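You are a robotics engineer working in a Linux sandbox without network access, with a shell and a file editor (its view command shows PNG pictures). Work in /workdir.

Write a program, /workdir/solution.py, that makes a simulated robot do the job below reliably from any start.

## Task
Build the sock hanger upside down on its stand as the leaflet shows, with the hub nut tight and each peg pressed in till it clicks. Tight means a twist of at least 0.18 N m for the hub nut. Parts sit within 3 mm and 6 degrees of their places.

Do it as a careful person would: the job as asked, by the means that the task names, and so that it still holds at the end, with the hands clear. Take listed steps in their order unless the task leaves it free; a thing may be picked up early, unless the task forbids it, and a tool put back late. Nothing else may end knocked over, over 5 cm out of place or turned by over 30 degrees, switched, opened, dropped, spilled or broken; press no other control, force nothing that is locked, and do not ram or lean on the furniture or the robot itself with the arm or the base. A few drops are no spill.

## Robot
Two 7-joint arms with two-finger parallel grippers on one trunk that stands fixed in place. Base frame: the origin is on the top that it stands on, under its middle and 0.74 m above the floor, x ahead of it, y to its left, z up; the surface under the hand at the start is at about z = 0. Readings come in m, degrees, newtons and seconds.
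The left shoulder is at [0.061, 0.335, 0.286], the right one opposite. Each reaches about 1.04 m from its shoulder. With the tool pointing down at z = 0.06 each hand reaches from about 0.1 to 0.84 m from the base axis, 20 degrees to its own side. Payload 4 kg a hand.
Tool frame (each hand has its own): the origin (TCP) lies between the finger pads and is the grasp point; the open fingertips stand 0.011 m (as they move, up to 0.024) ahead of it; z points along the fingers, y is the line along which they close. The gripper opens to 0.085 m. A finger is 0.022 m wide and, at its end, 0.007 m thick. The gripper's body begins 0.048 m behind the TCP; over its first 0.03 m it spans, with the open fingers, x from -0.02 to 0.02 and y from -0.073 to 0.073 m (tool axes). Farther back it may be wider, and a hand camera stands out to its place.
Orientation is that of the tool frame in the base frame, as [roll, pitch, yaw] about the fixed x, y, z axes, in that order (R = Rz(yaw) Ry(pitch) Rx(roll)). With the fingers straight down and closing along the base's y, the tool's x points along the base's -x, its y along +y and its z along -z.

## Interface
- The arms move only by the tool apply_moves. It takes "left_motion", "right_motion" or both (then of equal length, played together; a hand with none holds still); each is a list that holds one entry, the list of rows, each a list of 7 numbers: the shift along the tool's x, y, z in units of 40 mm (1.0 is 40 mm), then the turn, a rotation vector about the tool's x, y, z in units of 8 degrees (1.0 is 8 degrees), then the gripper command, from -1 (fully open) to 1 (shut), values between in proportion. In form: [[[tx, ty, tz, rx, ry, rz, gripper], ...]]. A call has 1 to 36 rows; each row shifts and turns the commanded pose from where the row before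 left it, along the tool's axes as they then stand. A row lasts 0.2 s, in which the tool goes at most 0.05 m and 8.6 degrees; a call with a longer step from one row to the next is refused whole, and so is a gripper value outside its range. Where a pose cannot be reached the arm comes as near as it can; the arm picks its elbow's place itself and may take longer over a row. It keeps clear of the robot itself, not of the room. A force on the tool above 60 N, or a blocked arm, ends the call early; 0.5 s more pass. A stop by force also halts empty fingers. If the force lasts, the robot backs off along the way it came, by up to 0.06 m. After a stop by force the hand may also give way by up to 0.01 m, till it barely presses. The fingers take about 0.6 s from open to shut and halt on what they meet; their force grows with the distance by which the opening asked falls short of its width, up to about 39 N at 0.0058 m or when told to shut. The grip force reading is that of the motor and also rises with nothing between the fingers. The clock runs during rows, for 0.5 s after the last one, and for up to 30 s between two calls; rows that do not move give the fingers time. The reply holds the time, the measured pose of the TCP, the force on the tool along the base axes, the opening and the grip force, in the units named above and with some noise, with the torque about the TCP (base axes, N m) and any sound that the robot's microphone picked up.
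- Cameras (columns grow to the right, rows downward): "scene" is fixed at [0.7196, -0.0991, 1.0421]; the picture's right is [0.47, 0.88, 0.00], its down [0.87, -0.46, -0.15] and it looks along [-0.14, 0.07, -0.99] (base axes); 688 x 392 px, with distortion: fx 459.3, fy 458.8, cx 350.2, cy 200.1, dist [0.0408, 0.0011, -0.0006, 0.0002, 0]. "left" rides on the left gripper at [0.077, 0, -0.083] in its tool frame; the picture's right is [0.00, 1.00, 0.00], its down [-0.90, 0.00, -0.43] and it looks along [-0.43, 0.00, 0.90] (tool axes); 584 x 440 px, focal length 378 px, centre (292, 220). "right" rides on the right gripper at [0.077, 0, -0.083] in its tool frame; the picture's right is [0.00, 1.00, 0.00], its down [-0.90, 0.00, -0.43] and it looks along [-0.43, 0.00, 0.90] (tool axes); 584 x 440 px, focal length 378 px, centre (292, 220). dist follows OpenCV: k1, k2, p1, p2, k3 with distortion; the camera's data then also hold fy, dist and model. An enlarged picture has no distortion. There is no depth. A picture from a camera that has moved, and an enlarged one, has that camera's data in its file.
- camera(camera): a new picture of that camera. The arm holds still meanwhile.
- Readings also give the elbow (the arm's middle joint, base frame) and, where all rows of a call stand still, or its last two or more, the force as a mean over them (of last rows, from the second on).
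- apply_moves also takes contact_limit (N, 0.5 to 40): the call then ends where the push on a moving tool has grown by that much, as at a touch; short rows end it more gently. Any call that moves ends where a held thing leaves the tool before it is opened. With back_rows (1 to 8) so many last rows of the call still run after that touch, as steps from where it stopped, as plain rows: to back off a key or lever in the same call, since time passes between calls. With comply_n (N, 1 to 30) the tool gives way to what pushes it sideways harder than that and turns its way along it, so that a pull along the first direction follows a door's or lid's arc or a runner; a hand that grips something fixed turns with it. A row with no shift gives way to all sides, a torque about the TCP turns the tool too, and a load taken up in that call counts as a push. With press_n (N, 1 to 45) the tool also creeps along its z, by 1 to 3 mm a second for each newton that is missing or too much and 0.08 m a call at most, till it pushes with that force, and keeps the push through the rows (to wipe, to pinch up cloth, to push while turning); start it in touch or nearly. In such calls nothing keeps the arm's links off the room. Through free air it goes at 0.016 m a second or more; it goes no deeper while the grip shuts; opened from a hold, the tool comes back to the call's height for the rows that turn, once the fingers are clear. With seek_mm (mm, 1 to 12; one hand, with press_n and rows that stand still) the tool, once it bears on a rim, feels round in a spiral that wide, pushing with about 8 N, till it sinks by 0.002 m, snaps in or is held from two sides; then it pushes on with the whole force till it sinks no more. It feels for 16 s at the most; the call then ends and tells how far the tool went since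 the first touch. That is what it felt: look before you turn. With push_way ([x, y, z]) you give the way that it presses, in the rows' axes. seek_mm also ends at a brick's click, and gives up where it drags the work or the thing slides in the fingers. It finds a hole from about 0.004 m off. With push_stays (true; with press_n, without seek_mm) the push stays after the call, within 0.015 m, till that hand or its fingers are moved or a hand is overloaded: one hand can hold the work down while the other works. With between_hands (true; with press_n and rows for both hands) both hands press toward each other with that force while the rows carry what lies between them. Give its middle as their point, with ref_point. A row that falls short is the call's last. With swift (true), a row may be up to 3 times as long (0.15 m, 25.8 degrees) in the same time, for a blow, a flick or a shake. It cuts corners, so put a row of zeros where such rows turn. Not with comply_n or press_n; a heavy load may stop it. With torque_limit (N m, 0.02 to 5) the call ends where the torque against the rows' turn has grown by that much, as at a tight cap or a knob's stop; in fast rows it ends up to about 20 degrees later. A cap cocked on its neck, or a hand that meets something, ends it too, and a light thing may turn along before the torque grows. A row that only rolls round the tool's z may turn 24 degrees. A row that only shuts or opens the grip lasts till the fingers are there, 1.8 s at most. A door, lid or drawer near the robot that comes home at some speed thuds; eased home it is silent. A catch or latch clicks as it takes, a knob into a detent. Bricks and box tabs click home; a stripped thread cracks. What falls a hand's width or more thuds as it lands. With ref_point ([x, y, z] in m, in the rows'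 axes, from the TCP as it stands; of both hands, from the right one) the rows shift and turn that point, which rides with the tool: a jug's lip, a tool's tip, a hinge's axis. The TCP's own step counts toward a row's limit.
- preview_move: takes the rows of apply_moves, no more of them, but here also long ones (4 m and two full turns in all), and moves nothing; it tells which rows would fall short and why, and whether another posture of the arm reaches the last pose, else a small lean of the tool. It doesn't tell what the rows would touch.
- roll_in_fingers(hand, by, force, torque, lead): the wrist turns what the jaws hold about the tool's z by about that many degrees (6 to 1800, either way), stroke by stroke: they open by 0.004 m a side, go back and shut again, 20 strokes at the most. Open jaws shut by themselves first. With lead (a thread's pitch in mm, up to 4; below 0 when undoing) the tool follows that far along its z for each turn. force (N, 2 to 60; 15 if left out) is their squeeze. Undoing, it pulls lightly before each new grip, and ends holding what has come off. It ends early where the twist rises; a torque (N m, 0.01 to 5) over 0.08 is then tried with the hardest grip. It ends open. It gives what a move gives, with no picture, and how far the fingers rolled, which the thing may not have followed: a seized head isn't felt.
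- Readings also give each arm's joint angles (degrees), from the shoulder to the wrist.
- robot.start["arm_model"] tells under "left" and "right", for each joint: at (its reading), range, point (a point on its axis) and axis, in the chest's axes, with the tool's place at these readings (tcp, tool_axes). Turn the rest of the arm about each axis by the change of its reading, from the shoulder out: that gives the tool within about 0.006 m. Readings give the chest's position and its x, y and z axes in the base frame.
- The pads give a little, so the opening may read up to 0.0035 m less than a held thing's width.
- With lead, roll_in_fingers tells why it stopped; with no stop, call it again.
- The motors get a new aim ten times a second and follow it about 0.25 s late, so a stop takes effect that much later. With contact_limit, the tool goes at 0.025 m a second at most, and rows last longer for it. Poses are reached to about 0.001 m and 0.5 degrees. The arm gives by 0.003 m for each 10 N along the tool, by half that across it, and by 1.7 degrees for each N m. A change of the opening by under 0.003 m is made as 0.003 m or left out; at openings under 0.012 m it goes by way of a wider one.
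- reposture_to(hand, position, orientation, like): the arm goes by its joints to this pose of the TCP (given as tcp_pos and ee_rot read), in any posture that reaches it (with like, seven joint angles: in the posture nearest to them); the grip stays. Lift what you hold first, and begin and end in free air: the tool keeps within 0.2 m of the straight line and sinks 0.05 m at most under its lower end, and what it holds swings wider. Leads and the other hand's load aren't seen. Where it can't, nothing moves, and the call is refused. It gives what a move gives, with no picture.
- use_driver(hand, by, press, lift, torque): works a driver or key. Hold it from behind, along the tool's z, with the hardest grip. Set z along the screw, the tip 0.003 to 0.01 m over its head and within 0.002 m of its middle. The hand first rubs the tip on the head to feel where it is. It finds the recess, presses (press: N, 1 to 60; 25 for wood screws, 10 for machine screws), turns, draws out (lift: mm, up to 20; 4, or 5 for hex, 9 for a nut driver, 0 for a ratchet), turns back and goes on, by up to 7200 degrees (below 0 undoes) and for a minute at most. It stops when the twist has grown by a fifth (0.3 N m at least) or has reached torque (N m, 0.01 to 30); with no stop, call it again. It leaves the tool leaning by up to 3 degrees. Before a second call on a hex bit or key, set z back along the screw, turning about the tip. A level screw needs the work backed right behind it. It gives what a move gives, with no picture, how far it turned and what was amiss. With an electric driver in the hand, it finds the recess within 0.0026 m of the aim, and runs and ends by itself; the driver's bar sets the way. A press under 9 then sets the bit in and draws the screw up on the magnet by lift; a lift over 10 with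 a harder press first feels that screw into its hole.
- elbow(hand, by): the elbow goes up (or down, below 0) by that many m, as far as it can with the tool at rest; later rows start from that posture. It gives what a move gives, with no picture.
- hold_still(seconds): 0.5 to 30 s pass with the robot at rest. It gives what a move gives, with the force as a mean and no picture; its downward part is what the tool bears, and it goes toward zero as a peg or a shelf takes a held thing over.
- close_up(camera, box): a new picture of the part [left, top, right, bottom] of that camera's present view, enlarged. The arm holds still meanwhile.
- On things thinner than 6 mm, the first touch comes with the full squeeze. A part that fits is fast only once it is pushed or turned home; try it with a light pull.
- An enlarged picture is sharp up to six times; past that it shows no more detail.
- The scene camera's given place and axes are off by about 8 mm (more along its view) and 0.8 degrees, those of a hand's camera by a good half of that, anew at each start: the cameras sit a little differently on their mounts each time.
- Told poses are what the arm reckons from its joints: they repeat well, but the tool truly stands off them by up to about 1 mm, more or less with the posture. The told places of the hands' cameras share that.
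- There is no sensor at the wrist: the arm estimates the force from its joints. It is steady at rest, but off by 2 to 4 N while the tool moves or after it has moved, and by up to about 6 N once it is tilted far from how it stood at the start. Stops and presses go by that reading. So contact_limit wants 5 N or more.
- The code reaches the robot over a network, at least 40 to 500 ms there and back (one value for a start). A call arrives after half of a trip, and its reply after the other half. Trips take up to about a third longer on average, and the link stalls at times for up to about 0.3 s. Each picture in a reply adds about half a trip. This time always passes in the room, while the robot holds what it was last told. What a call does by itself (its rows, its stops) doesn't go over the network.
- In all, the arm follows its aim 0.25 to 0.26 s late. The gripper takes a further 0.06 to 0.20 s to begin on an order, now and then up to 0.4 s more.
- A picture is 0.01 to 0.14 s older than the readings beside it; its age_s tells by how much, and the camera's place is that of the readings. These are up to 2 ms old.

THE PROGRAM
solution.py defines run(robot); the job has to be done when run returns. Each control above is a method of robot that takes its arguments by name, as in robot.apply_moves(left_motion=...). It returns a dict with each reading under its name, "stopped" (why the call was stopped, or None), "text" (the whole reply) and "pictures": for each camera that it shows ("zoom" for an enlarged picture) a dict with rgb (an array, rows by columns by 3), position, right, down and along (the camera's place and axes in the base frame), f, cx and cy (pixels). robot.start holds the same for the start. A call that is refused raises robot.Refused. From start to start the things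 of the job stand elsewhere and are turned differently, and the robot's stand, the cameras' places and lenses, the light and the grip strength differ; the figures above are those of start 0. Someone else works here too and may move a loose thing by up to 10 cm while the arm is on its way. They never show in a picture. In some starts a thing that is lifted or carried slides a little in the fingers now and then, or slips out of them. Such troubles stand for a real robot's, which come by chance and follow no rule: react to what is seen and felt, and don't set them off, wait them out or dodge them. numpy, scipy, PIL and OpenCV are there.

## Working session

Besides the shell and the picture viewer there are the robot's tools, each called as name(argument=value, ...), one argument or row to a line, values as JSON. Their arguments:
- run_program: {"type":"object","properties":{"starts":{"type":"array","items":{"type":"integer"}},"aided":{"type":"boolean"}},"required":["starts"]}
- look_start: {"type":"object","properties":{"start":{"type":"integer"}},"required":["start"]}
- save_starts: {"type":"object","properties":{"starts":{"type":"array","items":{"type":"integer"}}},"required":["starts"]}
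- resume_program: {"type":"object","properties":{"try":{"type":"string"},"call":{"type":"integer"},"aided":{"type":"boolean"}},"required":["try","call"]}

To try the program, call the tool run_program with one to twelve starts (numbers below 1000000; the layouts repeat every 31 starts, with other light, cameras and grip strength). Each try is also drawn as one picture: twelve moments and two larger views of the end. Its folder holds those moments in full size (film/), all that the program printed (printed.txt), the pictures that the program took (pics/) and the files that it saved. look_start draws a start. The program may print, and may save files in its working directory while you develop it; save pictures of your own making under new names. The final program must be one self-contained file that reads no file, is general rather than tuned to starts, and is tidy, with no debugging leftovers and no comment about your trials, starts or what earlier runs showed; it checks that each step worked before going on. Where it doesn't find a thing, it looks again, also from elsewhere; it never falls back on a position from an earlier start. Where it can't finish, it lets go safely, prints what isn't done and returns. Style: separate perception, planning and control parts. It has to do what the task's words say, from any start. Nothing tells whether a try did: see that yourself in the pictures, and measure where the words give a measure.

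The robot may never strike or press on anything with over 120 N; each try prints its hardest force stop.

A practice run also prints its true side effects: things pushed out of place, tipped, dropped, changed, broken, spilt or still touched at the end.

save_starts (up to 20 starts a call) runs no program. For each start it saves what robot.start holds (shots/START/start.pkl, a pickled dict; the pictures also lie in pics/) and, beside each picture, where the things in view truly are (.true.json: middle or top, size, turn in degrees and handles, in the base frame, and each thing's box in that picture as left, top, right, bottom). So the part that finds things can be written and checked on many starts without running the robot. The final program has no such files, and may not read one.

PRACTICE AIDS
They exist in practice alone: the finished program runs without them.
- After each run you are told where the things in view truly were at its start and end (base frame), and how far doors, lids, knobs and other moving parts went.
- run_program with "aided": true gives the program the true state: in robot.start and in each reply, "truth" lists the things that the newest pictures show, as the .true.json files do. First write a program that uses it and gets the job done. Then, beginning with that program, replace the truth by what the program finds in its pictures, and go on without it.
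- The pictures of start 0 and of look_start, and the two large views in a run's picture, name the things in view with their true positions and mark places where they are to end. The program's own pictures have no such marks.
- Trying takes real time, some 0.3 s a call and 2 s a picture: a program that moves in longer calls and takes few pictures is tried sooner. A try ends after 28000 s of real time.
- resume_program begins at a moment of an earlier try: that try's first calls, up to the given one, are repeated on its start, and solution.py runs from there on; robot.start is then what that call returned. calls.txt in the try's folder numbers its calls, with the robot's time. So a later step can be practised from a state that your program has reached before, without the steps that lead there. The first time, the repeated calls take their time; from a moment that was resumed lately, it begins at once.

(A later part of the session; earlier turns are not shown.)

```bash
cd /workdir; wc -l src/*.py; cat src/a_geometry.py src/b_models.py
```

```text
   229 src/a_geometry.py
   168 src/b_models.py
   399 src/c_perception.py
   387 src/d_planning.py
   223 src/e_control.py
   789 src/f_job.py
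  2195 total
"""Build the sock hanger on its stand: four arms, the hub nut, four yellow and four red pegs.

Arms are laid on the hub pins and the nut is screwed down by one hand. Each peg is picked up
by one hand and passed to the other, which holds it end on and presses it in.

Parts of this file: geometry, models, perception, planning, control and the job itself.
Poses are 4 x 4 matrices; lengths are in m unless marked as mm; angles are in degrees.
"""
import itertools
from collections import deque
from contextlib import suppress
from dataclasses import dataclass, field
from functools import lru_cache

import cv2
import numpy as np
from scipy.ndimage import gaussian_filter1d
from scipy.spatial import ConvexHull
from scipy.spatial.transform import Rotation

# =============================================================================
# Geometry
# =============================================================================

MM = 0.001
UP = np.array([0.0, 0.0, 1.0])
SAME = np.eye(4)


def unit(v):
    v = np.asarray(v, float)
    return v / np.maximum(np.linalg.norm(v, axis=-1, keepdims=True), 1e-12)


def pose(position=(0, 0, 0), axes=None):
    result = np.eye(4)
    result[:3, 3] = position
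    if axes is not None:
        result[:3, :3] = axes
    return result


def shift(x=0.0, y=0.0, z=0.0):
    return pose((x, y, z))


def turn(axis, degrees):
    """Rotation about the x, y or z axis."""
    result = np.eye(4)
    i, j = {"x": (1, 2), "y": (2, 0), "z": (0, 1)}[axis]
    cos, sin = np.cos(np.radians(degrees)), np.sin(np.radians(degrees))
    result[[i, i, j, j], [i, j, i, j]] = cos, -sin, sin, cos
    return result


def twist(six):
    """Pose from a shift and a rotation vector in degrees."""
    return pose(six[:3], Rotation.from_rotvec(six[3:6], degrees=True).as_matrix())


def untwist(a):
    return np.concatenate([a[:3, 3], Rotation.from_matrix(a[:3, :3]).as_rotvec(degrees=True)])


def frame(position, z, x):
    """Pose with the given z axis and an x axis as near as can be to x."""
    z = unit(z)
    x = unit(np.asarray(x, float) - z * np.dot(x, z))
    return pose(position, np.column_stack([x, np.cross(z, x), z]))


def inverse(a):
    return np.linalg.inv(a)


def apply(a, points):
    return np.asarray(points, float) @ a[:3, :3].T + a[:3, 3]


def heading(degrees):
    return np.array([np.cos(np.radians(degrees)), np.sin(np.radians(degrees)), 0.0])


def yaw_of(v):
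    return float(np.degrees(np.arctan2(v[1], v[0])))


def wrap(degrees, period=360.0):
    return (degrees + period / 2) % period - period / 2


def flat_pose(position, yaw):
    return pose(position) @ turn("z", yaw)


def tool_down(position, yaw):
    return frame(position, -UP, heading(yaw))


def distance(a, b):
    return float(np.linalg.norm(a[:3, 3] - b[:3, 3]))


def spacing_on_plan(a, b):
    return float(np.linalg.norm(a[:2, 3] - b[:2, 3]))


def angle(a, b):
    """Degrees between the orientations of two poses."""
    return float(np.degrees(np.arccos(np.clip(((a[:3, :3] * b[:3, :3]).sum() - 1) / 2, -1, 1))))


def angle_between(u, v):
    return float(np.degrees(np.arccos(np.clip(unit(u) @ unit(v), -1, 1))))


def ramp(values, low, high):
    return np.clip((values - low) / (high - low), 0, 1)


def box(x0, x1, y0, y1, z0, z1):
    """Corners of a box given in mm."""
    return np.array(list(itertools.product((x0, x1), (y0, y1), (z0, z1))), float) * MM


def lathe(*profile, x=0.0, y=0.0, sides=24):
    """Corners of a convex round body about an upright axis, from (radius, z) pairs in mm."""
    t = np.linspace(0, 2 * np.pi, sides, endpoint=False)
    return np.vstack([np.column_stack([x + r * np.cos(t), y + r * np.sin(t), np.full(sides, z)])
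                      for r, z in profile]) * MM


def prism(half_width, *outline):
    """Corners of a body that extends along x, from (y, z) pairs in mm."""
    return np.array([(x, y, z) for x in (-half_width, half_width) for y, z in outline]) * MM


def fourfold(corners):
    return [apply(turn("z", 90 * k), corners) for k in range(4)]


def padded(tables):
    """Stacks tables of unequal length by repeating their rows."""
    length = max(len(table) for table in tables)
    return np.array([np.resize(table, (length, table.shape[1])) for table in tables])


class Solid:
    """A set of convex bodies, kept as corners and face planes."""

    def __init__(self, corners, planes=None):
        if planes is None:
            planes = [np.unique(ConvexHull(body).equations.round(7), axis=0) for body in corners]
        self.corners = corners if isinstance(corners, np.ndarray) else padded(corners)
        self.planes = planes if isinstance(planes, np.ndarray) else padded(planes)

    @staticmethod
    def union(solids):
        return Solid([body for s in solids for body in s.corners], [body for s in solids for body in s.planes])

    def some(self, which):
        return Solid(self.corners[which], self.planes[which])

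    def ranges(self, points):
        """For each body and point, a lower bound of their distance."""
        return (self.planes[..., :3] @ np.reshape(points, (-1, 3)).T + self.planes[..., 3:]).max(axis=1)

    def near(self, point, radius):
        return self.some(self.ranges(point)[:, 0] < radius)

    def at(self, place):
        normals = self.planes[..., :3] @ place[:3, :3].T
        offsets = self.planes[..., 3] - normals @ place[:3, 3]
        return Solid(apply(place, self.corners), np.dstack([normals, offsets]))

    def beyond(self, other):
        """For each pair of bodies, how far the other's lies outside the best face of this one's."""
        heights = self.planes[..., :3].reshape(-1, 3) @ other.corners.reshape(-1, 3).T
        heights = heights.reshape(self.planes.shape[:2] + other.corners.shape[:2]).min(axis=3)
        return (heights + self.planes[..., 3:]).max(axis=1)

    def gap(self, other):
        """A lower bound of the distance between two solids; below 0 where they overlap."""
        if not len(self.corners):
            return np.inf
        return float(np.maximum(self.beyond(other), other.beyond(self).T).min())

    def hides(self, points, eye):
        """Which of the points lie behind or inside one of the bodies, as seen from eye."""
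        normals = self.planes[..., :3]
        height = normals @ points.T + self.planes[..., 3:] + 0.1 * MM
        slope = normals @ (eye - points).T
        reach = -height / np.where(np.abs(slope) < 1e-12, 1e-12, slope)
        enter = np.where(slope < 0, reach, 0.0).max(axis=1)
        leave = np.where(slope >= 0, reach, 1.0).min(axis=1)
        return (np.maximum(enter, 0) < np.minimum(leave, 1)).any(axis=0)


class Shape:
    """The edges of convex bodies and of bores in them (x, y, z, radius in mm, and facing)."""

    def __init__(self, bodies, bores=(), spacing=1.0 * MM):
        self.solid, self.spacing, edges = Solid(bodies), spacing, []
        for corners in bodies:
            hull = ConvexHull(corners)
            normals = hull.equations[:, :3]
            for i, others in enumerate(hull.neighbors):
                for k, j in enumerate(others):
                    if j > i and normals[i] @ normals[j] < 0.9999:
                        a, b = corners[np.delete(hull.simplices[i], k)]
                        edges.append((a, b, normals[i], normals[j]))
        for x, y, z, radius, facing in bores:
            rim = lathe((radius, z), x=x, y=y, sides=16)
            edges += [(a, b, facing * UP, -facing * UP) for a, b in zip(rim, np.roll(rim, 1, axis=0))]
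        self.starts, self.ends, self.normals_a, self.normals_b = np.transpose(edges, (1, 0, 2))

    def visible_edges(self, eye):
        """Points and directions along the outlines and sharp edges that show from eye."""
        ways = unit(eye - (self.starts + self.ends) / 2)
        cos_a, cos_b = (self.normals_a * ways).sum(1), (self.normals_b * ways).sum(1)
        smooth = (self.normals_a * self.normals_b).sum(1) > 0.9
        shown = np.flatnonzero(np.where(smooth, cos_a * cos_b < 0, np.maximum(cos_a, cos_b) > 0.25))
        spans = self.ends[shown] - self.starts[shown]
        counts = np.ceil(np.linalg.norm(spans, axis=1) / self.spacing).astype(int)
        which = np.repeat(np.arange(len(shown)), counts)
        share = (np.arange(len(which)) - (np.cumsum(counts) - counts)[which] + 0.5) / counts[which]
        points = self.starts[shown][which] + spans[which] * share[:, None]
        seen = ~self.solid.hides(points, eye)
        return points[seen], unit(spans)[which][seen]


# =============================================================================
# Models of the kit, of what stands around it and of the gripper (tables in mm)
# =============================================================================

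# The board's origin is on the table under the hub; its x runs toward the two peg rails.
BOARD_TOP, STAND_TOP = 12 * MM, 76 * MM
SLAB = box(-350, 350, -165, 165, 0, 12)
RAILS = [box(x - 13, x + 13, -111, 134, 12, 23.5) for x in (185.3, 250.3)]
WALLS = [apply(turn("z", 45), wall) for wall in fourfold(box(36.3, 130, -6, 6, 12, 76))]
BOARD = Shape([SLAB] + RAILS + WALLS, spacing=5 * MM)
GROUND = Solid([box(-2000, 2000, -2000, 2000, -50, 0), SLAB] + RAILS)
STAND = Solid(WALLS + [lathe((38, 12), (38, 87), sides=8), lathe((4.5, 76), (4.5, 95.5), sides=8)])
HUB_ON_BOARD = shift(z=STAND_TOP) @ turn("z", 45)
HUB_PLAY = 4.9  # how far the hub can turn in its stand, either way

# The hub's origin is the middle of its disc's top; its x runs through a pin.
HUB = Shape([lathe((36, -4.5), (36, 0), sides=48), lathe((4, 0), (4, 18.5), (3, 19.5), sides=12)]
            + fourfold(box(10.7, 23.8, 10.7, 23.8, 0, 9.2))
            + fourfold(lathe((3, 0), (3, 10), (2, 11), x=21, sides=12)), spacing=1.5 * MM)

# The leaflet's origin is the middle of its lower edge; it leans back along its y.
SHEET_ON_LEAFLET = shift(z=4 * MM) @ turn("x", 60)
SHEET = apply(SHEET_ON_LEAFLET, box(-210, 210, 0, 300, -1, 0))
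EASEL = Solid([np.vstack([SHEET, box(-210, 210, 0, 193, 0, 1)])])
PRINTED_STROKES = np.array([(77, 113, 175, 15), (175, 113, 77, 15), (-90, 43, 45, 75), (-55, 120, 7, 23),
                            (-93, 178, -7, 205), (-72, 218, -32, 165), (-201, 8, 201, 8), (-201, 140, 201, 140),
                            (-201, 8, -201, 271), (-100, 8, -100, 271), (201, 8, 201, 271)]) * MM

# An arm's x runs outward, from its pin hole to its middle and outer peg holes.
PIN_HOLE, MIDDLE_HOLE, OUTER_HOLE = -50.7, -3.6, 46.4
ARM_BODY = box(-60.5, 60.5, -10, 10, -6, 6)
ARM_ON_HUB = shift(x=(21 - PIN_HOLE) * MM, z=6 * MM)

# The nut's origin is the middle of its underside.
NUT_ON_HUB, NUT_ON_STUD = shift(z=12 * MM), shift(z=19 * MM)
THREAD_PITCH_MM = 1.25

# A peg's z runs from its jaws to its stem; its flat flanks face along y.
PEG_HALF_LENGTH, PEG_COLLAR, PEG_STEM = 33.5 * MM, 24.4 * MM, 9.1 * MM
PEG_BODY = np.array([(sx * half, sy * 6.05, z) for half, z in ((3.1, -33.5), (5.75, -22.9), (8, 21.4))
                     for sx in (-1, 1) for sy in (-1, 1)]) * MM


@dataclass(frozen=True, eq=False)
class Kind:
    """A kind of part.

    footprint: length and width of its patch of colour from above.
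    lies: its resting poses in a level frame at that patch's middle, x along its length.
    grips: tool poses in its own frame with which it can be fitted, the best first.
    width: its width between the jaws in such a grip.
    leeway: how far (m, degrees) a hold may be from such a grip.
    """

    name: str
    count: int
    shape: Shape
    solid: Solid
    footprint: tuple
    lies: tuple
    grips: tuple
    width: float
    leeway: tuple


def peg_kind(name):
    return Kind(name, 4,
                Shape([PEG_BODY, lathe((8.25, 21.4), (8.25, 24.4)),
                       lathe((2.9, 24.4), (2.9, 32.7), (2.1, 33.5), sides=16)]),
                Solid([PEG_BODY, lathe((8.4, 21.4), (8.4, 24.4), sides=8), box(-2.9, 2.9, -2.9, 2.9, 24.4, 33.5)]),
                footprint=(61 * MM, 13 * MM),
                lies=tuple(turn("z", end) @ turn("y", 87) @ turn("z", roll) @ shift(z=2 * MM)
                           for end in (0, 180) for roll in (0, 90)),
                grips=tuple(shift(z=depth * MM) @ turn("z", flip)
                            for depth in (-33.5, -27, -37.5, -41.5, -20, -8) for flip in (0, 180)),
                width=12.1 * MM, leeway=(12 * MM, 20))


ARM = Kind("arm", 4, Shape([ARM_BODY], [(x, 0, 6, 3.55, 1) for x in (PIN_HOLE, MIDDLE_HOLE, OUTER_HOLE)]),
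           Solid([ARM_BODY]), footprint=(121 * MM, 20 * MM), lies=(SAME, turn("z", 180), turn("x", 90)),
           grips=tuple(tool_down((x * MM, 0, 20.5 * MM), 180) for x in (0, 12, -8)),
           width=20 * MM, leeway=(10 * MM, 18))
NUT = Kind("hub nut", 1,
           Shape([lathe((29, 0), (29, 2.2), sides=48), lathe((14, 2.2), (14, 19), (12, 21), sides=32)]),
           Solid([lathe((30, 0), (30, 2.2), sides=8), lathe((14.5, 2.2), (14.5, 21), sides=8)]),
           footprint=(58 * MM, 58 * MM), lies=(shift(z=-6 * MM), turn("x", 180) @ shift(z=-13 * MM)),
           grips=tuple(tool_down((0, 0, 28.5 * MM), yaw) for yaw in range(0, 360, 45)),
           width=28 * MM, leeway=(2 * MM, 4))
YELLOW_PEG, RED_PEG = peg_kind("yellow peg"), peg_kind("red peg")
KINDS = (ARM, NUT, YELLOW_PEG, RED_PEG)
PEG_HOLES = {YELLOW_PEG: MIDDLE_HOLE * MM, RED_PEG: OUTER_HOLE * MM}


@dataclass(eq=False)
class Part:
    kind: Kind
    pose: np.ndarray
    score: float = 1.0

    def solid(self):
        return self.kind.solid.at(self.pose)

    def level_frame(self):
        """A level frame at the part's middle, x along its length."""
        place = self.pose @ inverse(self.kind.lies[0])
        return flat_pose(place[:3, 3], yaw_of(place[:3, 0]))


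@dataclass(eq=False)
class Load:
    """A part between the jaws: its pose in the tool's frame and the width at which it is held."""

    kind: Kind
    in_hand: np.ndarray
    width: float


def arm_seat(hub, index):
    return hub @ turn("z", 90 * index) @ ARM_ON_HUB


def peg_seat(arm, kind):
    return arm @ shift(x=PEG_HOLES[kind], z=6 * MM + PEG_COLLAR) @ turn("x", 180)


def seat_on(hub, kind, index):
    """Where a part belongs in the finished hanger."""
    if kind is NUT:
        return hub @ NUT_ON_HUB
    return arm_seat(hub, index) if kind is ARM else peg_seat(arm_seat(hub, index), kind)


HANGER = Solid.union([kind.solid.at(seat_on(SAME, kind, index)) for kind in KINDS for index in range(kind.count)])
CROSS = Shape([apply(arm_seat(SAME, index), ARM_BODY) for index in range(4)], spacing=2 * MM)

TRUNK = Solid([lathe((75, 0), (75, 500), sides=8)])
FULL_OPENING = 85 * MM
CAMERA_ON_TOOL = pose((0.077, 0, -0.083), np.column_stack([(0, 1, 0), (-0.9027, 0, -0.4303), (-0.4303, 0, 0.9027)]))
FINGERS = slice(10)


def fingertip(opening):
    """How far the fingertips stand ahead of the TCP."""
    return float(np.sqrt((57.5 * MM) ** 2 - (opening / 2 - 5.5 * MM) ** 2)) - 32.8 * MM


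def gripper(opening):
    return gripper_for_mm(round(opening / MM))


@lru_cache(maxsize=None)
def gripper_for_mm(opening):
    """The fingers with their links, then the gripper's body, the wrist and the camera."""
    y, z = opening / 2, fingertip(opening * MM) / MM
    crank = np.radians(33.8) - np.arcsin((y - 5) / 57.1)
    knee_y, knee_z = 30.6 + 31.8 * np.cos(crank), -83.4 + 31.8 * np.sin(crank)
    one_side = [prism(11, (y, z), (y + 7, z), (y + 7, z - 38), (y, z - 38)),
                prism(10, (y + 7, z - 5.5), (y + 11, z - 5.5), (y + 14, z - 9), (y + 14, z - 38), (y + 7, z - 38)),
                prism(13.5, (y + 2, z - 38), (y + 14, z - 36), (y + 30, z - 46), (y + 32, z - 56), (y + 2, z - 50)),
                prism(13.5, (y + 20, z - 50), (y + 32, z - 49), (knee_y + 8, knee_z), (knee_y, knee_z - 8),
                      (knee_y - 8, knee_z)),
                prism(19.5, (y + 2, z - 40), (y + 13, z - 42), (19, -78), (7, -78))]
    return Solid([body * [1, side, 1] for body in one_side for side in (1, -1)]
                 + [box(-20, 20, -37, 37, -78, -48), box(-14, 14, -62, 62, -92, -72),
                    lathe((44, -140), (42, -78), sides=8), lathe((60, -360), (52, -140), sides=8),
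                    box(40, 98, -25, 25, -120, -78)])
```

```bash
cd /workdir; cat src/c_perception.py
```

```text
# =============================================================================
# Perception
# =============================================================================

class View:
    """A picture, its camera, and the fingers that stand in it."""

    def __init__(self, picture, correction=SAME, opening=None):
        self.tones = picture["rgb"].astype(np.float32)
        axes = np.column_stack([picture[key] for key in ("right", "down", "along")])
        self.told = pose(picture["position"], Rotation.from_matrix(axes).as_matrix())
        self.pose = self.told @ correction
        self.focal = np.array([picture["f"], picture.get("fy", picture["f"])])
        self.centre = np.array([picture["cx"], picture["cy"]]) - 0.5
        self.dist = np.array(picture.get("dist", np.zeros(5)), float)
        self.tool = self.told @ inverse(CAMERA_ON_TOOL)
        self.fingers = [] if opening is None else [gripper(opening).some(FINGERS).at(self.tool)]

    @property
    def eye(self):
        return self.pose[:3, 3]

    def pixels(self, local):
        """Pixels of points given in the camera's axes."""
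        x, y = np.moveaxis(local[..., :2] / np.maximum(local[..., 2:], 0.01), -1, 0)
        k1, k2, p1, p2, k3 = self.dist
        r2 = x * x + y * y
        radial = 1 + r2 * (k1 + r2 * (k2 + r2 * k3))
        return np.stack([x * radial + 2 * p1 * x * y + p2 * (r2 + 2 * x * x),
                         y * radial + p1 * (r2 + 2 * y * y) + 2 * p2 * x * y], axis=-1) * self.focal + self.centre

    def project(self, points):
        return self.pixels(apply(inverse(self.pose), points))

    def contains(self, pixels, margin=0):
        size = np.array(self.tones.shape[1::-1])
        return ((pixels >= margin) & (pixels <= size - 1 - margin)).all(axis=-1)

    def shows(self, points, hidden_by=()):
        points = np.reshape(points, (-1, 3))
        seen = self.contains(self.project(points), 3)
        for solid in self.fingers + list(hidden_by):
            seen &= ~solid.hides(points, self.eye)
        return seen

    def open_area(self, hidden_by):
        """Mask of the picture: 1 where none of the solids stands in the way."""
        mask = np.ones(self.tones.shape[:2], np.float32)
        for solid in self.fingers + list(hidden_by):
            for corners in self.project(solid.corners):
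                cv2.fillConvexPoly(mask, cv2.convexHull(np.clip(corners, -1e4, 1e4).astype(np.int32)), 0)
        return mask


def sample(image, pixels):
    """Values of an image at a two-dimensional table of pixels; 0 outside it."""
    return cv2.remap(image, pixels.astype(np.float32), None, cv2.INTER_LINEAR)


class Plan:
    """A level rectangle of the room, drawn to scale from one view."""

    def __init__(self, view, place, half_length, half_width, step):
        self.place, self.step = place @ shift(-half_length, -half_width), step
        columns, rows = np.meshgrid(np.arange(0, 2 * half_length, step), np.arange(0, 2 * half_width, step))
        self.pixels = view.project(apply(self.place, np.dstack([columns, rows, np.zeros_like(rows)])))

    def draw(self, image):
        return sample(image, self.pixels)

    def pose_at(self, row, column, yaw=0.0):
        return self.place @ shift(column * self.step, row * self.step) @ turn("z", yaw)


# ----- Fitting models to the edges in pictures -----

def find_edges(view, pixels, normals, reach):
    """Offset along each normal of the clearest colour step within reach (px), and its strength."""
    blur = max(0.8, reach / 10)
    half = int(reach + 3 * blur) + 1
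    steps = np.arange(-half, half + 1)
    along = normals[:, ::-1] * [1, -1]
    limit = np.array(view.tones.shape[1::-1]) - 1
    profile = np.mean([sample(view.tones, np.clip((pixels + along * side * blur)[:, None]
                                                  + normals[:, None] * steps[:, None], 0, limit))
                       for side in (-1.5, -0.5, 0.5, 1.5)], axis=0)
    slope = gaussian_filter1d(profile, blur, axis=1, order=1) * blur * 2.5 / (profile.mean(axis=1, keepdims=True) + 30)
    grey = slope.mean(axis=2, keepdims=True)
    strength = np.sqrt(grey[..., 0] ** 2 + 3 * ((slope - grey) ** 2).sum(axis=2))
    inner, offsets = strength[:, 1:-1], steps[1:-1]
    peak = (inner >= strength[:, :-2]) & (inner >= strength[:, 2:]) & (np.abs(offsets) <= reach)
    best = (np.sqrt(inner) * np.exp(-0.5 * (offsets / reach) ** 2) * peak).argmax(axis=1)
    rows = np.arange(len(best))
    before, at, after = (strength[rows, best + k] for k in range(3))
    fine = np.clip(0.5 * (before - after) / np.minimum(before - 2 * at + after, -1e-9), -0.5, 0.5)
    return offsets[best] + fine, at * peak[rows, best]


class Sight:
    """The edges of one shape as they should show in one view, and the picture's edges near them."""

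    def __init__(self, view, shape, hidden_by=()):
        self.view, self.shape, self.hidden_by = view, shape, hidden_by

    def lay_out(self, local):
        """Takes the shape's pose in the camera's axes; returns the pixels of its edges."""
        points, ways = self.shape.visible_edges(inverse(local)[:3, 3])
        seen = self.view.shows(apply(self.view.pose @ local, points), self.hidden_by)
        self.points = points[seen]
        pixels = self.view.pixels(apply(local, self.points))
        ahead = self.view.pixels(apply(local, self.points + ways[seen] * 0.1 * MM))
        self.normals = unit(ahead - pixels)[:, ::-1] * [1, -1]
        return pixels

    def match(self, local, reach):
        pixels = self.lay_out(local)
        self.found, self.strength, self.slack = pixels, np.zeros(0), np.zeros(0)
        if len(pixels):
            reach = float(np.clip(reach * self.view.focal[0] / max(local[2, 3], 0.05), 2.0, 80.0))
            offsets, self.strength = find_edges(self.view, pixels, self.normals, reach)
            self.found, self.slack = pixels + self.normals * offsets[:, None], np.full(len(pixels), reach / 4)

    def misses(self, local):
        return ((self.view.pixels(apply(local, self.points)) - self.found) * self.normals).sum(axis=1)


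def fit_edges(sights, locals_of, spread, reaches):
    """Finds the parameters, about 0 within spread, that bring the shapes onto their edges.

    locals_of gives each shape's pose in its camera's axes; reaches (mm) narrow the search step
    by step. Returns the parameters and the share of the expected edges that were found.
    """
    spread = np.asarray(spread, float)
    x = np.zeros(len(spread))

    def misses(values):
        return np.concatenate([sight.misses(local) for sight, local in zip(sights, locals_of(values))])

    for reach in reaches:
        for sight, local in zip(sights, locals_of(x)):
            sight.match(local, reach * MM)
        strength = np.concatenate([sight.strength for sight in sights])
        slack = np.concatenate([sight.slack for sight in sights])
        if len(strength) < 25:
            return x, 0.0
        base = misses(x)
        slopes = np.column_stack([(misses(x + way * spread * 1e-3) - base) / 1e-3 for way in np.eye(len(x))])
        trust, step = np.minimum(strength / 0.25, 1) ** 2 / (4 * slack) ** 2, np.zeros(len(x))
        for leniency in (4, 2, 1.4, 1, 1, 1):
            weights = trust / (1 + ((base + slopes @ step) / (slack * leniency)) ** 2) ** 2
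            step = -np.linalg.solve(slopes.T @ (slopes * weights[:, None]) + np.eye(len(x)),
                                    slopes.T @ (weights * base) + x / spread)
        x = x + step * spread
    return x, float(((np.abs(misses(x)) < 2 * slack) * np.minimum(strength / 0.15, 1)).mean())


NEAR, FINE = (6, 4.5, 3, 2, 1.5, 1, 0.7, 0.5), (3, 2, 1.5, 1, 0.7, 0.5, 0.5)


def fit_pose(views, shape, guess, spread, reaches=FINE, hidden_by=(), axes=None):
    """Fits a pose near guess. spread holds three shifts (mm) and three turns, along the given
    axes or else the shape's own. Returns the pose and its score."""
    about = guess if axes is None else pose(guess[:3, 3], axes[:3, :3])
    rest = inverse(about) @ guess
    lefts = [inverse(view.pose) @ about for view in views]
    x, score = fit_edges([Sight(view, shape, hidden_by) for view in views],
                         lambda values: [left @ twist(values) @ rest for left in lefts],
                         np.maximum(spread, 1e-3) * [MM, MM, MM, 1, 1, 1], reaches)
    return about @ twist(x) @ rest, score


def search_pose(view, shape, guess, half_range, step, yaws=(0,), hidden_by=()):
    """Of the level shifts and turns of guess, the one whose edges the picture supports best."""
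    local = inverse(view.pose) @ guess
    sight = Sight(view, shape, hidden_by)
    if not len(sight.lay_out(local)):
        return guess
    blur = max(1.0, 0.6 * step * view.focal[0] / local[2, 3])
    smooth = cv2.GaussianBlur(np.log(view.tones + 20), (0, 0), blur)
    slope_x, slope_y = (cv2.Sobel(smooth, cv2.CV_32F, *order, scale=blur / 3.2) for order in ((1, 0), (0, 1)))
    offsets = np.arange(-half_range, half_range + step / 2, step)
    shifts = np.array(list(itertools.product(offsets, offsets, [0.0])))
    best, best_support = guess, -1.0
    for yaw in yaws:
        pixels = view.project(apply(guess @ turn("z", yaw), sight.points) + shifts[:, None])
        across = sample(slope_x, pixels) * sight.normals[:, :1] + sample(slope_y, pixels) * sight.normals[:, 1:]
        support = np.sqrt(np.minimum(np.linalg.norm(across, axis=2), 0.6)).mean(axis=1)
        if support.max() > best_support:
            best, best_support = pose(shifts[support.argmax()]) @ guess @ turn("z", yaw), support.max()
    return best


# ----- The board, the leaflet and the cameras' true places -----

def bar_kernel(length, width, border, yaw, step):
    """Filter for a turned rectangle: the means over it and over a border round it."""
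    half = int(np.hypot(length / 2 + border, width / 2 + border) / step) + 1
    y, x = np.mgrid[-half:half + 1, -half:half + 1] * step
    cos, sin = heading(yaw)[:2]
    outside = np.maximum(np.abs(x * cos + y * sin) - length / 2, np.abs(y * cos - x * sin) - width / 2)
    inner = ramp(outside, step / 2, -step / 2)
    outer = ramp(outside, border + step / 2, border - step / 2) - inner
    return (inner / inner.sum()).astype(np.float32), (outer / outer.sum()).astype(np.float32)


def find_board(view):
    """The brown board on the pale table, from the scene camera. Returns its pose and score."""
    plan = Plan(view, shift(0.5, 0, BOARD_TOP), 0.7, 0.8, 8 * MM)
    warmth = plan.draw(np.log((view.tones[..., 0] + 8) / (view.tones[..., 1] + 8)).clip(-0.1, 0.4))
    best, best_support = None, -1.0
    for yaw in range(0, 180, 3):
        inner, outer = bar_kernel(0.70, 0.33, 0.03, yaw, plan.step)
        support = cv2.filter2D(warmth, -1, inner - outer, borderType=cv2.BORDER_CONSTANT)
        if support.max() > best_support:
            best, best_support = plan.pose_at(*np.unravel_index(support.argmax(), support.shape), yaw), support.max()
    return max((fit_pose([view], BOARD, best @ shift(z=-BOARD_TOP) @ turn("z", flip), (15, 15, 12, 0.7, 0.7, 3),
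                         (20, 14, 10, 7, 5, 4, 3)) for flip in (0, 180)), key=lambda fit: fit[1])


def find_leaflet(view, board):
    """The printed sheet that leans behind the board. Returns its pose and score."""
    light = np.log(view.tones.mean(axis=2) + 20)
    paper = cv2.morphologyEx(light, cv2.MORPH_CLOSE, np.ones((9, 9), np.uint8))
    ink = ramp(paper - light, 0.04, 0.5) * ramp(paper - np.percentile(light, 80), -0.9, -0.5)
    ink = (ink * view.open_area([BOARD.solid.at(board)])).astype(np.float32)
    strokes = np.linspace(PRINTED_STROKES[:, :2], PRINTED_STROKES[:, 2:], 14).reshape(-1, 2)
    strokes = apply(SHEET_ON_LEAFLET, np.column_stack([strokes, np.zeros(len(strokes))]))

    def best_of(places, blur):
        evidence = cv2.GaussianBlur(ink, (0, 0), blur) - cv2.GaussianBlur(ink, (0, 0), 4 * blur)
        support = sample(evidence, view.project([apply(place, strokes) for place in places])).mean(axis=1)
        return places[support.argmax()], float(support.max())

    rough, _ = best_of([board @ turn("z", side) @ flat_pose((x, y, 0), yaw) for side in (0, 180)
                        for yaw in range(-15, 16, 3) for x in np.arange(-0.25, 0.25, 0.012)
                        for y in np.arange(0.165, 0.32, 0.012)], 2.0)
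    steps = np.arange(-0.012, 0.013, 0.003)
    return best_of([rough @ flat_pose((x, y, 0), yaw) for x in steps for y in steps for yaw in range(-3, 4)], 1.0)


def calibrate(views, board):
    """Fits a hand camera's place on its mount to several views of the stand.

    Returns the camera's correction, the poses of board and hub, and the score.
    """
    hub = search_pose(views[0], HUB, board @ HUB_ON_BOARD, 32 * MM, 2 * MM)
    board = flat_pose([*hub[:2, 3], 0], yaw_of(board[:3, 0]))
    sights = [Sight(view, shape) for view in views for shape in (BOARD, HUB)]
    lefts = [inverse(view.told) for view in views]

    def unpack(x):
        placed = board @ flat_pose(x[6:9], x[9])
        return twist(x[:6]), placed, placed @ HUB_ON_BOARD @ flat_pose((x[10], x[11], 0), x[12])

    def locals_of(x):
        correction, *placed = unpack(x)
        return [inverse(correction) @ left @ place for left in lefts for place in placed]

    spread = [5 * MM] * 3 + [0.6] * 3 + [6 * MM, 6 * MM, 3 * MM, 1.0] + [0.5 * MM, 0.5 * MM, 2.0]
    x, score = fit_edges(sights, locals_of, spread, (16, 12, 9, 6, 4, 3, 2, 1.5, 1, 0.7))
    return (*unpack(x), score)


# ----- Loose parts -----

def colour_maps(tones, on_board):
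    """For each kind of part, how much each pixel has its colour, from 0 to 1.

    The lit wood of the board serves to take out the colour cast of light and camera.
    """
    chroma, brightness = -np.diff(np.log(tones + 6), axis=2), tones.max(axis=2)
    wood = chroma[on_board & (brightness > 100)]
    if len(wood) > 500:
        chroma = chroma - np.median(wood, axis=0) + np.float32((0.35, 0.5))
    warm, sunny, lit = chroma[..., 0], chroma[..., 1], ramp(brightness, 22, 36)
    golden = sunny + 0.14 * ramp(brightness, 190, 250)
    return {ARM: lit * ramp(warm, -0.04, -0.2) * ramp(sunny, 0.55, 0.4),
            NUT: ramp(brightness, 60, 100) * ramp(np.hypot(warm - 0.12, sunny - 0.17), 0.28, 0.18),
            YELLOW_PEG: lit * ramp(golden - 1.9 * warm, 0.08, 0.22) * ramp(golden, 0.38, 0.5) * ramp(warm, -0.1, 0),
            RED_PEG: lit * ramp(warm - sunny, 0.12, 0.35) * ramp(sunny, 0.6, 0.45)}


def find_bars(patch, footprint, step):
    """Rectangles of the given size in a map of one colour, as (row, column, yaw, support)."""
    length, width = np.divide(footprint, step)
    _, labels, stats, _ = cv2.connectedComponentsWithStats((patch > 0.4).astype(np.uint8))
    patch = patch * ((stats[labels, cv2.CC_STAT_AREA] < 6 * length * width) | (labels == 0))
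    yaws = range(0, 180, 6)
    supports = np.array([cv2.filter2D(patch, -1, inner - 0.5 * outer, borderType=cv2.BORDER_CONSTANT)
                         for inner, outer in (bar_kernel(*footprint, 5 * MM, yaw, step) for yaw in yaws)])
    best = supports.max(axis=0)
    peaks = np.argwhere((best > 0.33) & (best >= cv2.dilate(best, np.ones((3, 3)))))
    unclaimed, bars = patch.copy(), []
    for row, column in sorted(peaks, key=lambda peak: -best[tuple(peak)]):
        yaw = yaws[supports[:, row, column].argmax()]
        outline = cv2.boxPoints(((float(column), float(row)), (length + 2, width + 1), yaw)).round().astype(np.int32)
        inside = cv2.fillConvexPoly(np.zeros(patch.shape, np.uint8), outline, 1) > 0
        if unclaimed[inside].sum() > 0.6 * patch[inside].sum():
            bars.append((row, column, yaw, float(best[row, column])))
            unclaimed[inside] = 0
    return bars


def find_discs(patch, tones, usable, step):
    """White discs of the nut's size, lighter than what lies round them, as (row, column, yaw, support)."""
    half = int(34 * MM / step)
    y, x = np.mgrid[-half:half + 1, -half:half + 1] * step
    radius = np.hypot(x, y) + 1e-9
    disc = (radius < 26 * MM) / np.float32((radius < 26 * MM).sum())
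    light = cv2.GaussianBlur(np.log(tones[..., 2] + 20), (0, 0), 0.8)
    slope_x, slope_y = (cv2.Sobel(light, cv2.CV_32F, *order) for order in ((1, 0), (0, 1)))
    weight = cv2.erode(usable, np.ones((5, 5))) / (np.hypot(slope_x, slope_y) + 0.15)
    rims = []
    for yaw in range(0, 360, 45):
        arc = np.exp(-0.5 * ((radius - 29 * MM) / (1.5 * MM)) ** 2)
        arc *= np.abs(wrap(np.degrees(np.arctan2(y, x)) - yaw)) <= 22.5
        cos, sin = heading(yaw)[:2]
        rims.append(-cv2.filter2D((slope_x * cos + slope_y * sin) * weight, -1, arc / arc.sum()))
    support = np.sort(rims, axis=0)[1:5].mean(axis=0) * ramp(cv2.filter2D(patch, -1, disc), 0.4, 0.8)
    peaks = (support > 0.45) & (support >= cv2.dilate(support, np.ones((half, half))))
    return [(row, column, 0.0, float(support[row, column])) for row, column in np.argwhere(peaks)]


def find_parts(view, board, hidden_by, fitted=(), level=19 * MM):
    """Rough places of the loose parts in a view, taken to have their middles on the given level."""
    plan = Plan(view, board @ shift(y=0.04, z=level), 0.52, 0.3, 2 * MM)
    tones = plan.draw(cv2.GaussianBlur(view.tones, (0, 0), max(0.5, 0.6 * MM * view.focal[0] / view.eye[2])))
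    usable = plan.draw(view.open_area(hidden_by))
    on_board = plan.draw(view.open_area([Solid([SLAB]).at(board)])) < 0.5
    parts = []
    for kind, colour in colour_maps(tones, on_board & (usable > 0.5)).items():
        patch = colour * usable * plan.draw(view.open_area([part.solid() for part in fitted if part.kind is kind]))
        hits = find_discs(patch, tones, usable, plan.step) if kind is NUT else find_bars(patch, kind.footprint, plan.step)
        parts += [Part(kind, plan.pose_at(row, column, yaw) @ kind.lies[0], support) for row, column, yaw, support in hits]
    return parts


def free_fall(solid, ground):
    """How far a solid could drop; below 0 where it is sunk into the ground."""
    gap = ground.gap(solid)
    if gap < -3 * MM:
        return gap
    for drop in np.arange(3, 20, 3) * MM:
        lowered = ground.gap(solid.at(shift(z=-drop)))
        if lowered < min(gap, 0) - 1 * MM:
            return drop + lowered
    return 18 * MM


def locate(views, rough, ground, hidden_by=()):
    """Tries the ways in which a roughly placed part may lie, fits the best and sets it on the ground."""
    kind, level, eye = rough.kind, rough.level_frame(), views[0].eye
    ground = ground.near(level[:3, 3], 0.15)
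    # A peg is so slim that its size in the picture tells its height only roughly.
    doubt = 10 * MM if kind in PEG_HOLES else 4 * MM

    def lifted(place, rise):
        return pose((place[:3, 3] - eye) * rise / (place[2, 3] - eye[2])) @ place

    slides = [slide for slide in sorted(range(-48, 49, 8), key=abs) if abs(slide) * MM < 0.4 * kind.footprint[0]]
    rounds = [[lifted(level @ shift(x=slide * MM), rise * MM) for rise in (0, -11)] for slide in slides]
    rounds.insert(1, [lifted(level, -2 * MM) @ turn(axis, tip) for axis in "xy" for tip in (15, -15)])
    best, best_merit = rough.pose, -1.0
    for places in rounds:
        for place, lie in itertools.product(places, kind.lies):
            fitted, score = fit_pose(views, kind.shape, place @ lie, (4, 4, 4, 8, 8, 6), NEAR, hidden_by, level)
            fall = free_fall(kind.solid.at(fitted), ground)
            merit = score - 0.7 * ramp(fall, -4 * MM, -12 * MM) - 0.4 * ramp(fall, doubt, doubt + 8 * MM)
            if merit > best_merit:
                best, best_merit = fitted, merit
        if best_merit > (0.9 if kind is ARM else 0.74):
            break
    best, score = fit_pose(views, kind.shape, best, (3, 3, 3, 6, 6, 6), FINE, hidden_by)
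    fall = free_fall(kind.solid.at(best), ground)
    return Part(kind, lifted(best, -fall) if -6 * MM < fall < doubt + 3 * MM else best, score)


def fit_load(view, tool, load):
    """Where a held part sits in the jaws, allowing for its having slid. Returns the load and its score."""
    def edge_count(place):
        return len(Sight(view, load.kind.shape).lay_out(inverse(view.pose) @ place))

    enough_edges = 0.75 * edge_count(tool @ load.in_hand) + 1
    pads = shift(z=fingertip(load.width) - 6 * MM)
    slides = [(0, 0, 0)] + [(x, z, 0) for x in (0, -4, 4) for z in (0, 5, -5)]
    slides += itertools.product((0, -8, 8), (0, 8, -8), (-12, 12, -26, 26))
    best, best_score = load.in_hand, -1.0
    for count, (x, z, pitch) in enumerate(slides):
        guess = pads @ shift(x=x * MM, z=z * MM) @ turn("y", pitch) @ inverse(pads) @ load.in_hand
        fitted, score = fit_pose([view], load.kind.shape, tool @ guess, (3, 0.8, 3, 1, 6, 1),
                                 NEAR if count else FINE, axes=tool)
        score *= min(edge_count(fitted) / enough_edges, 1)
        if score > best_score + 0.04:
            best, best_score = inverse(tool) @ fitted, score
        if count and best_score > 0.64:
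            break
    return Load(load.kind, best, load.width), best_score
```

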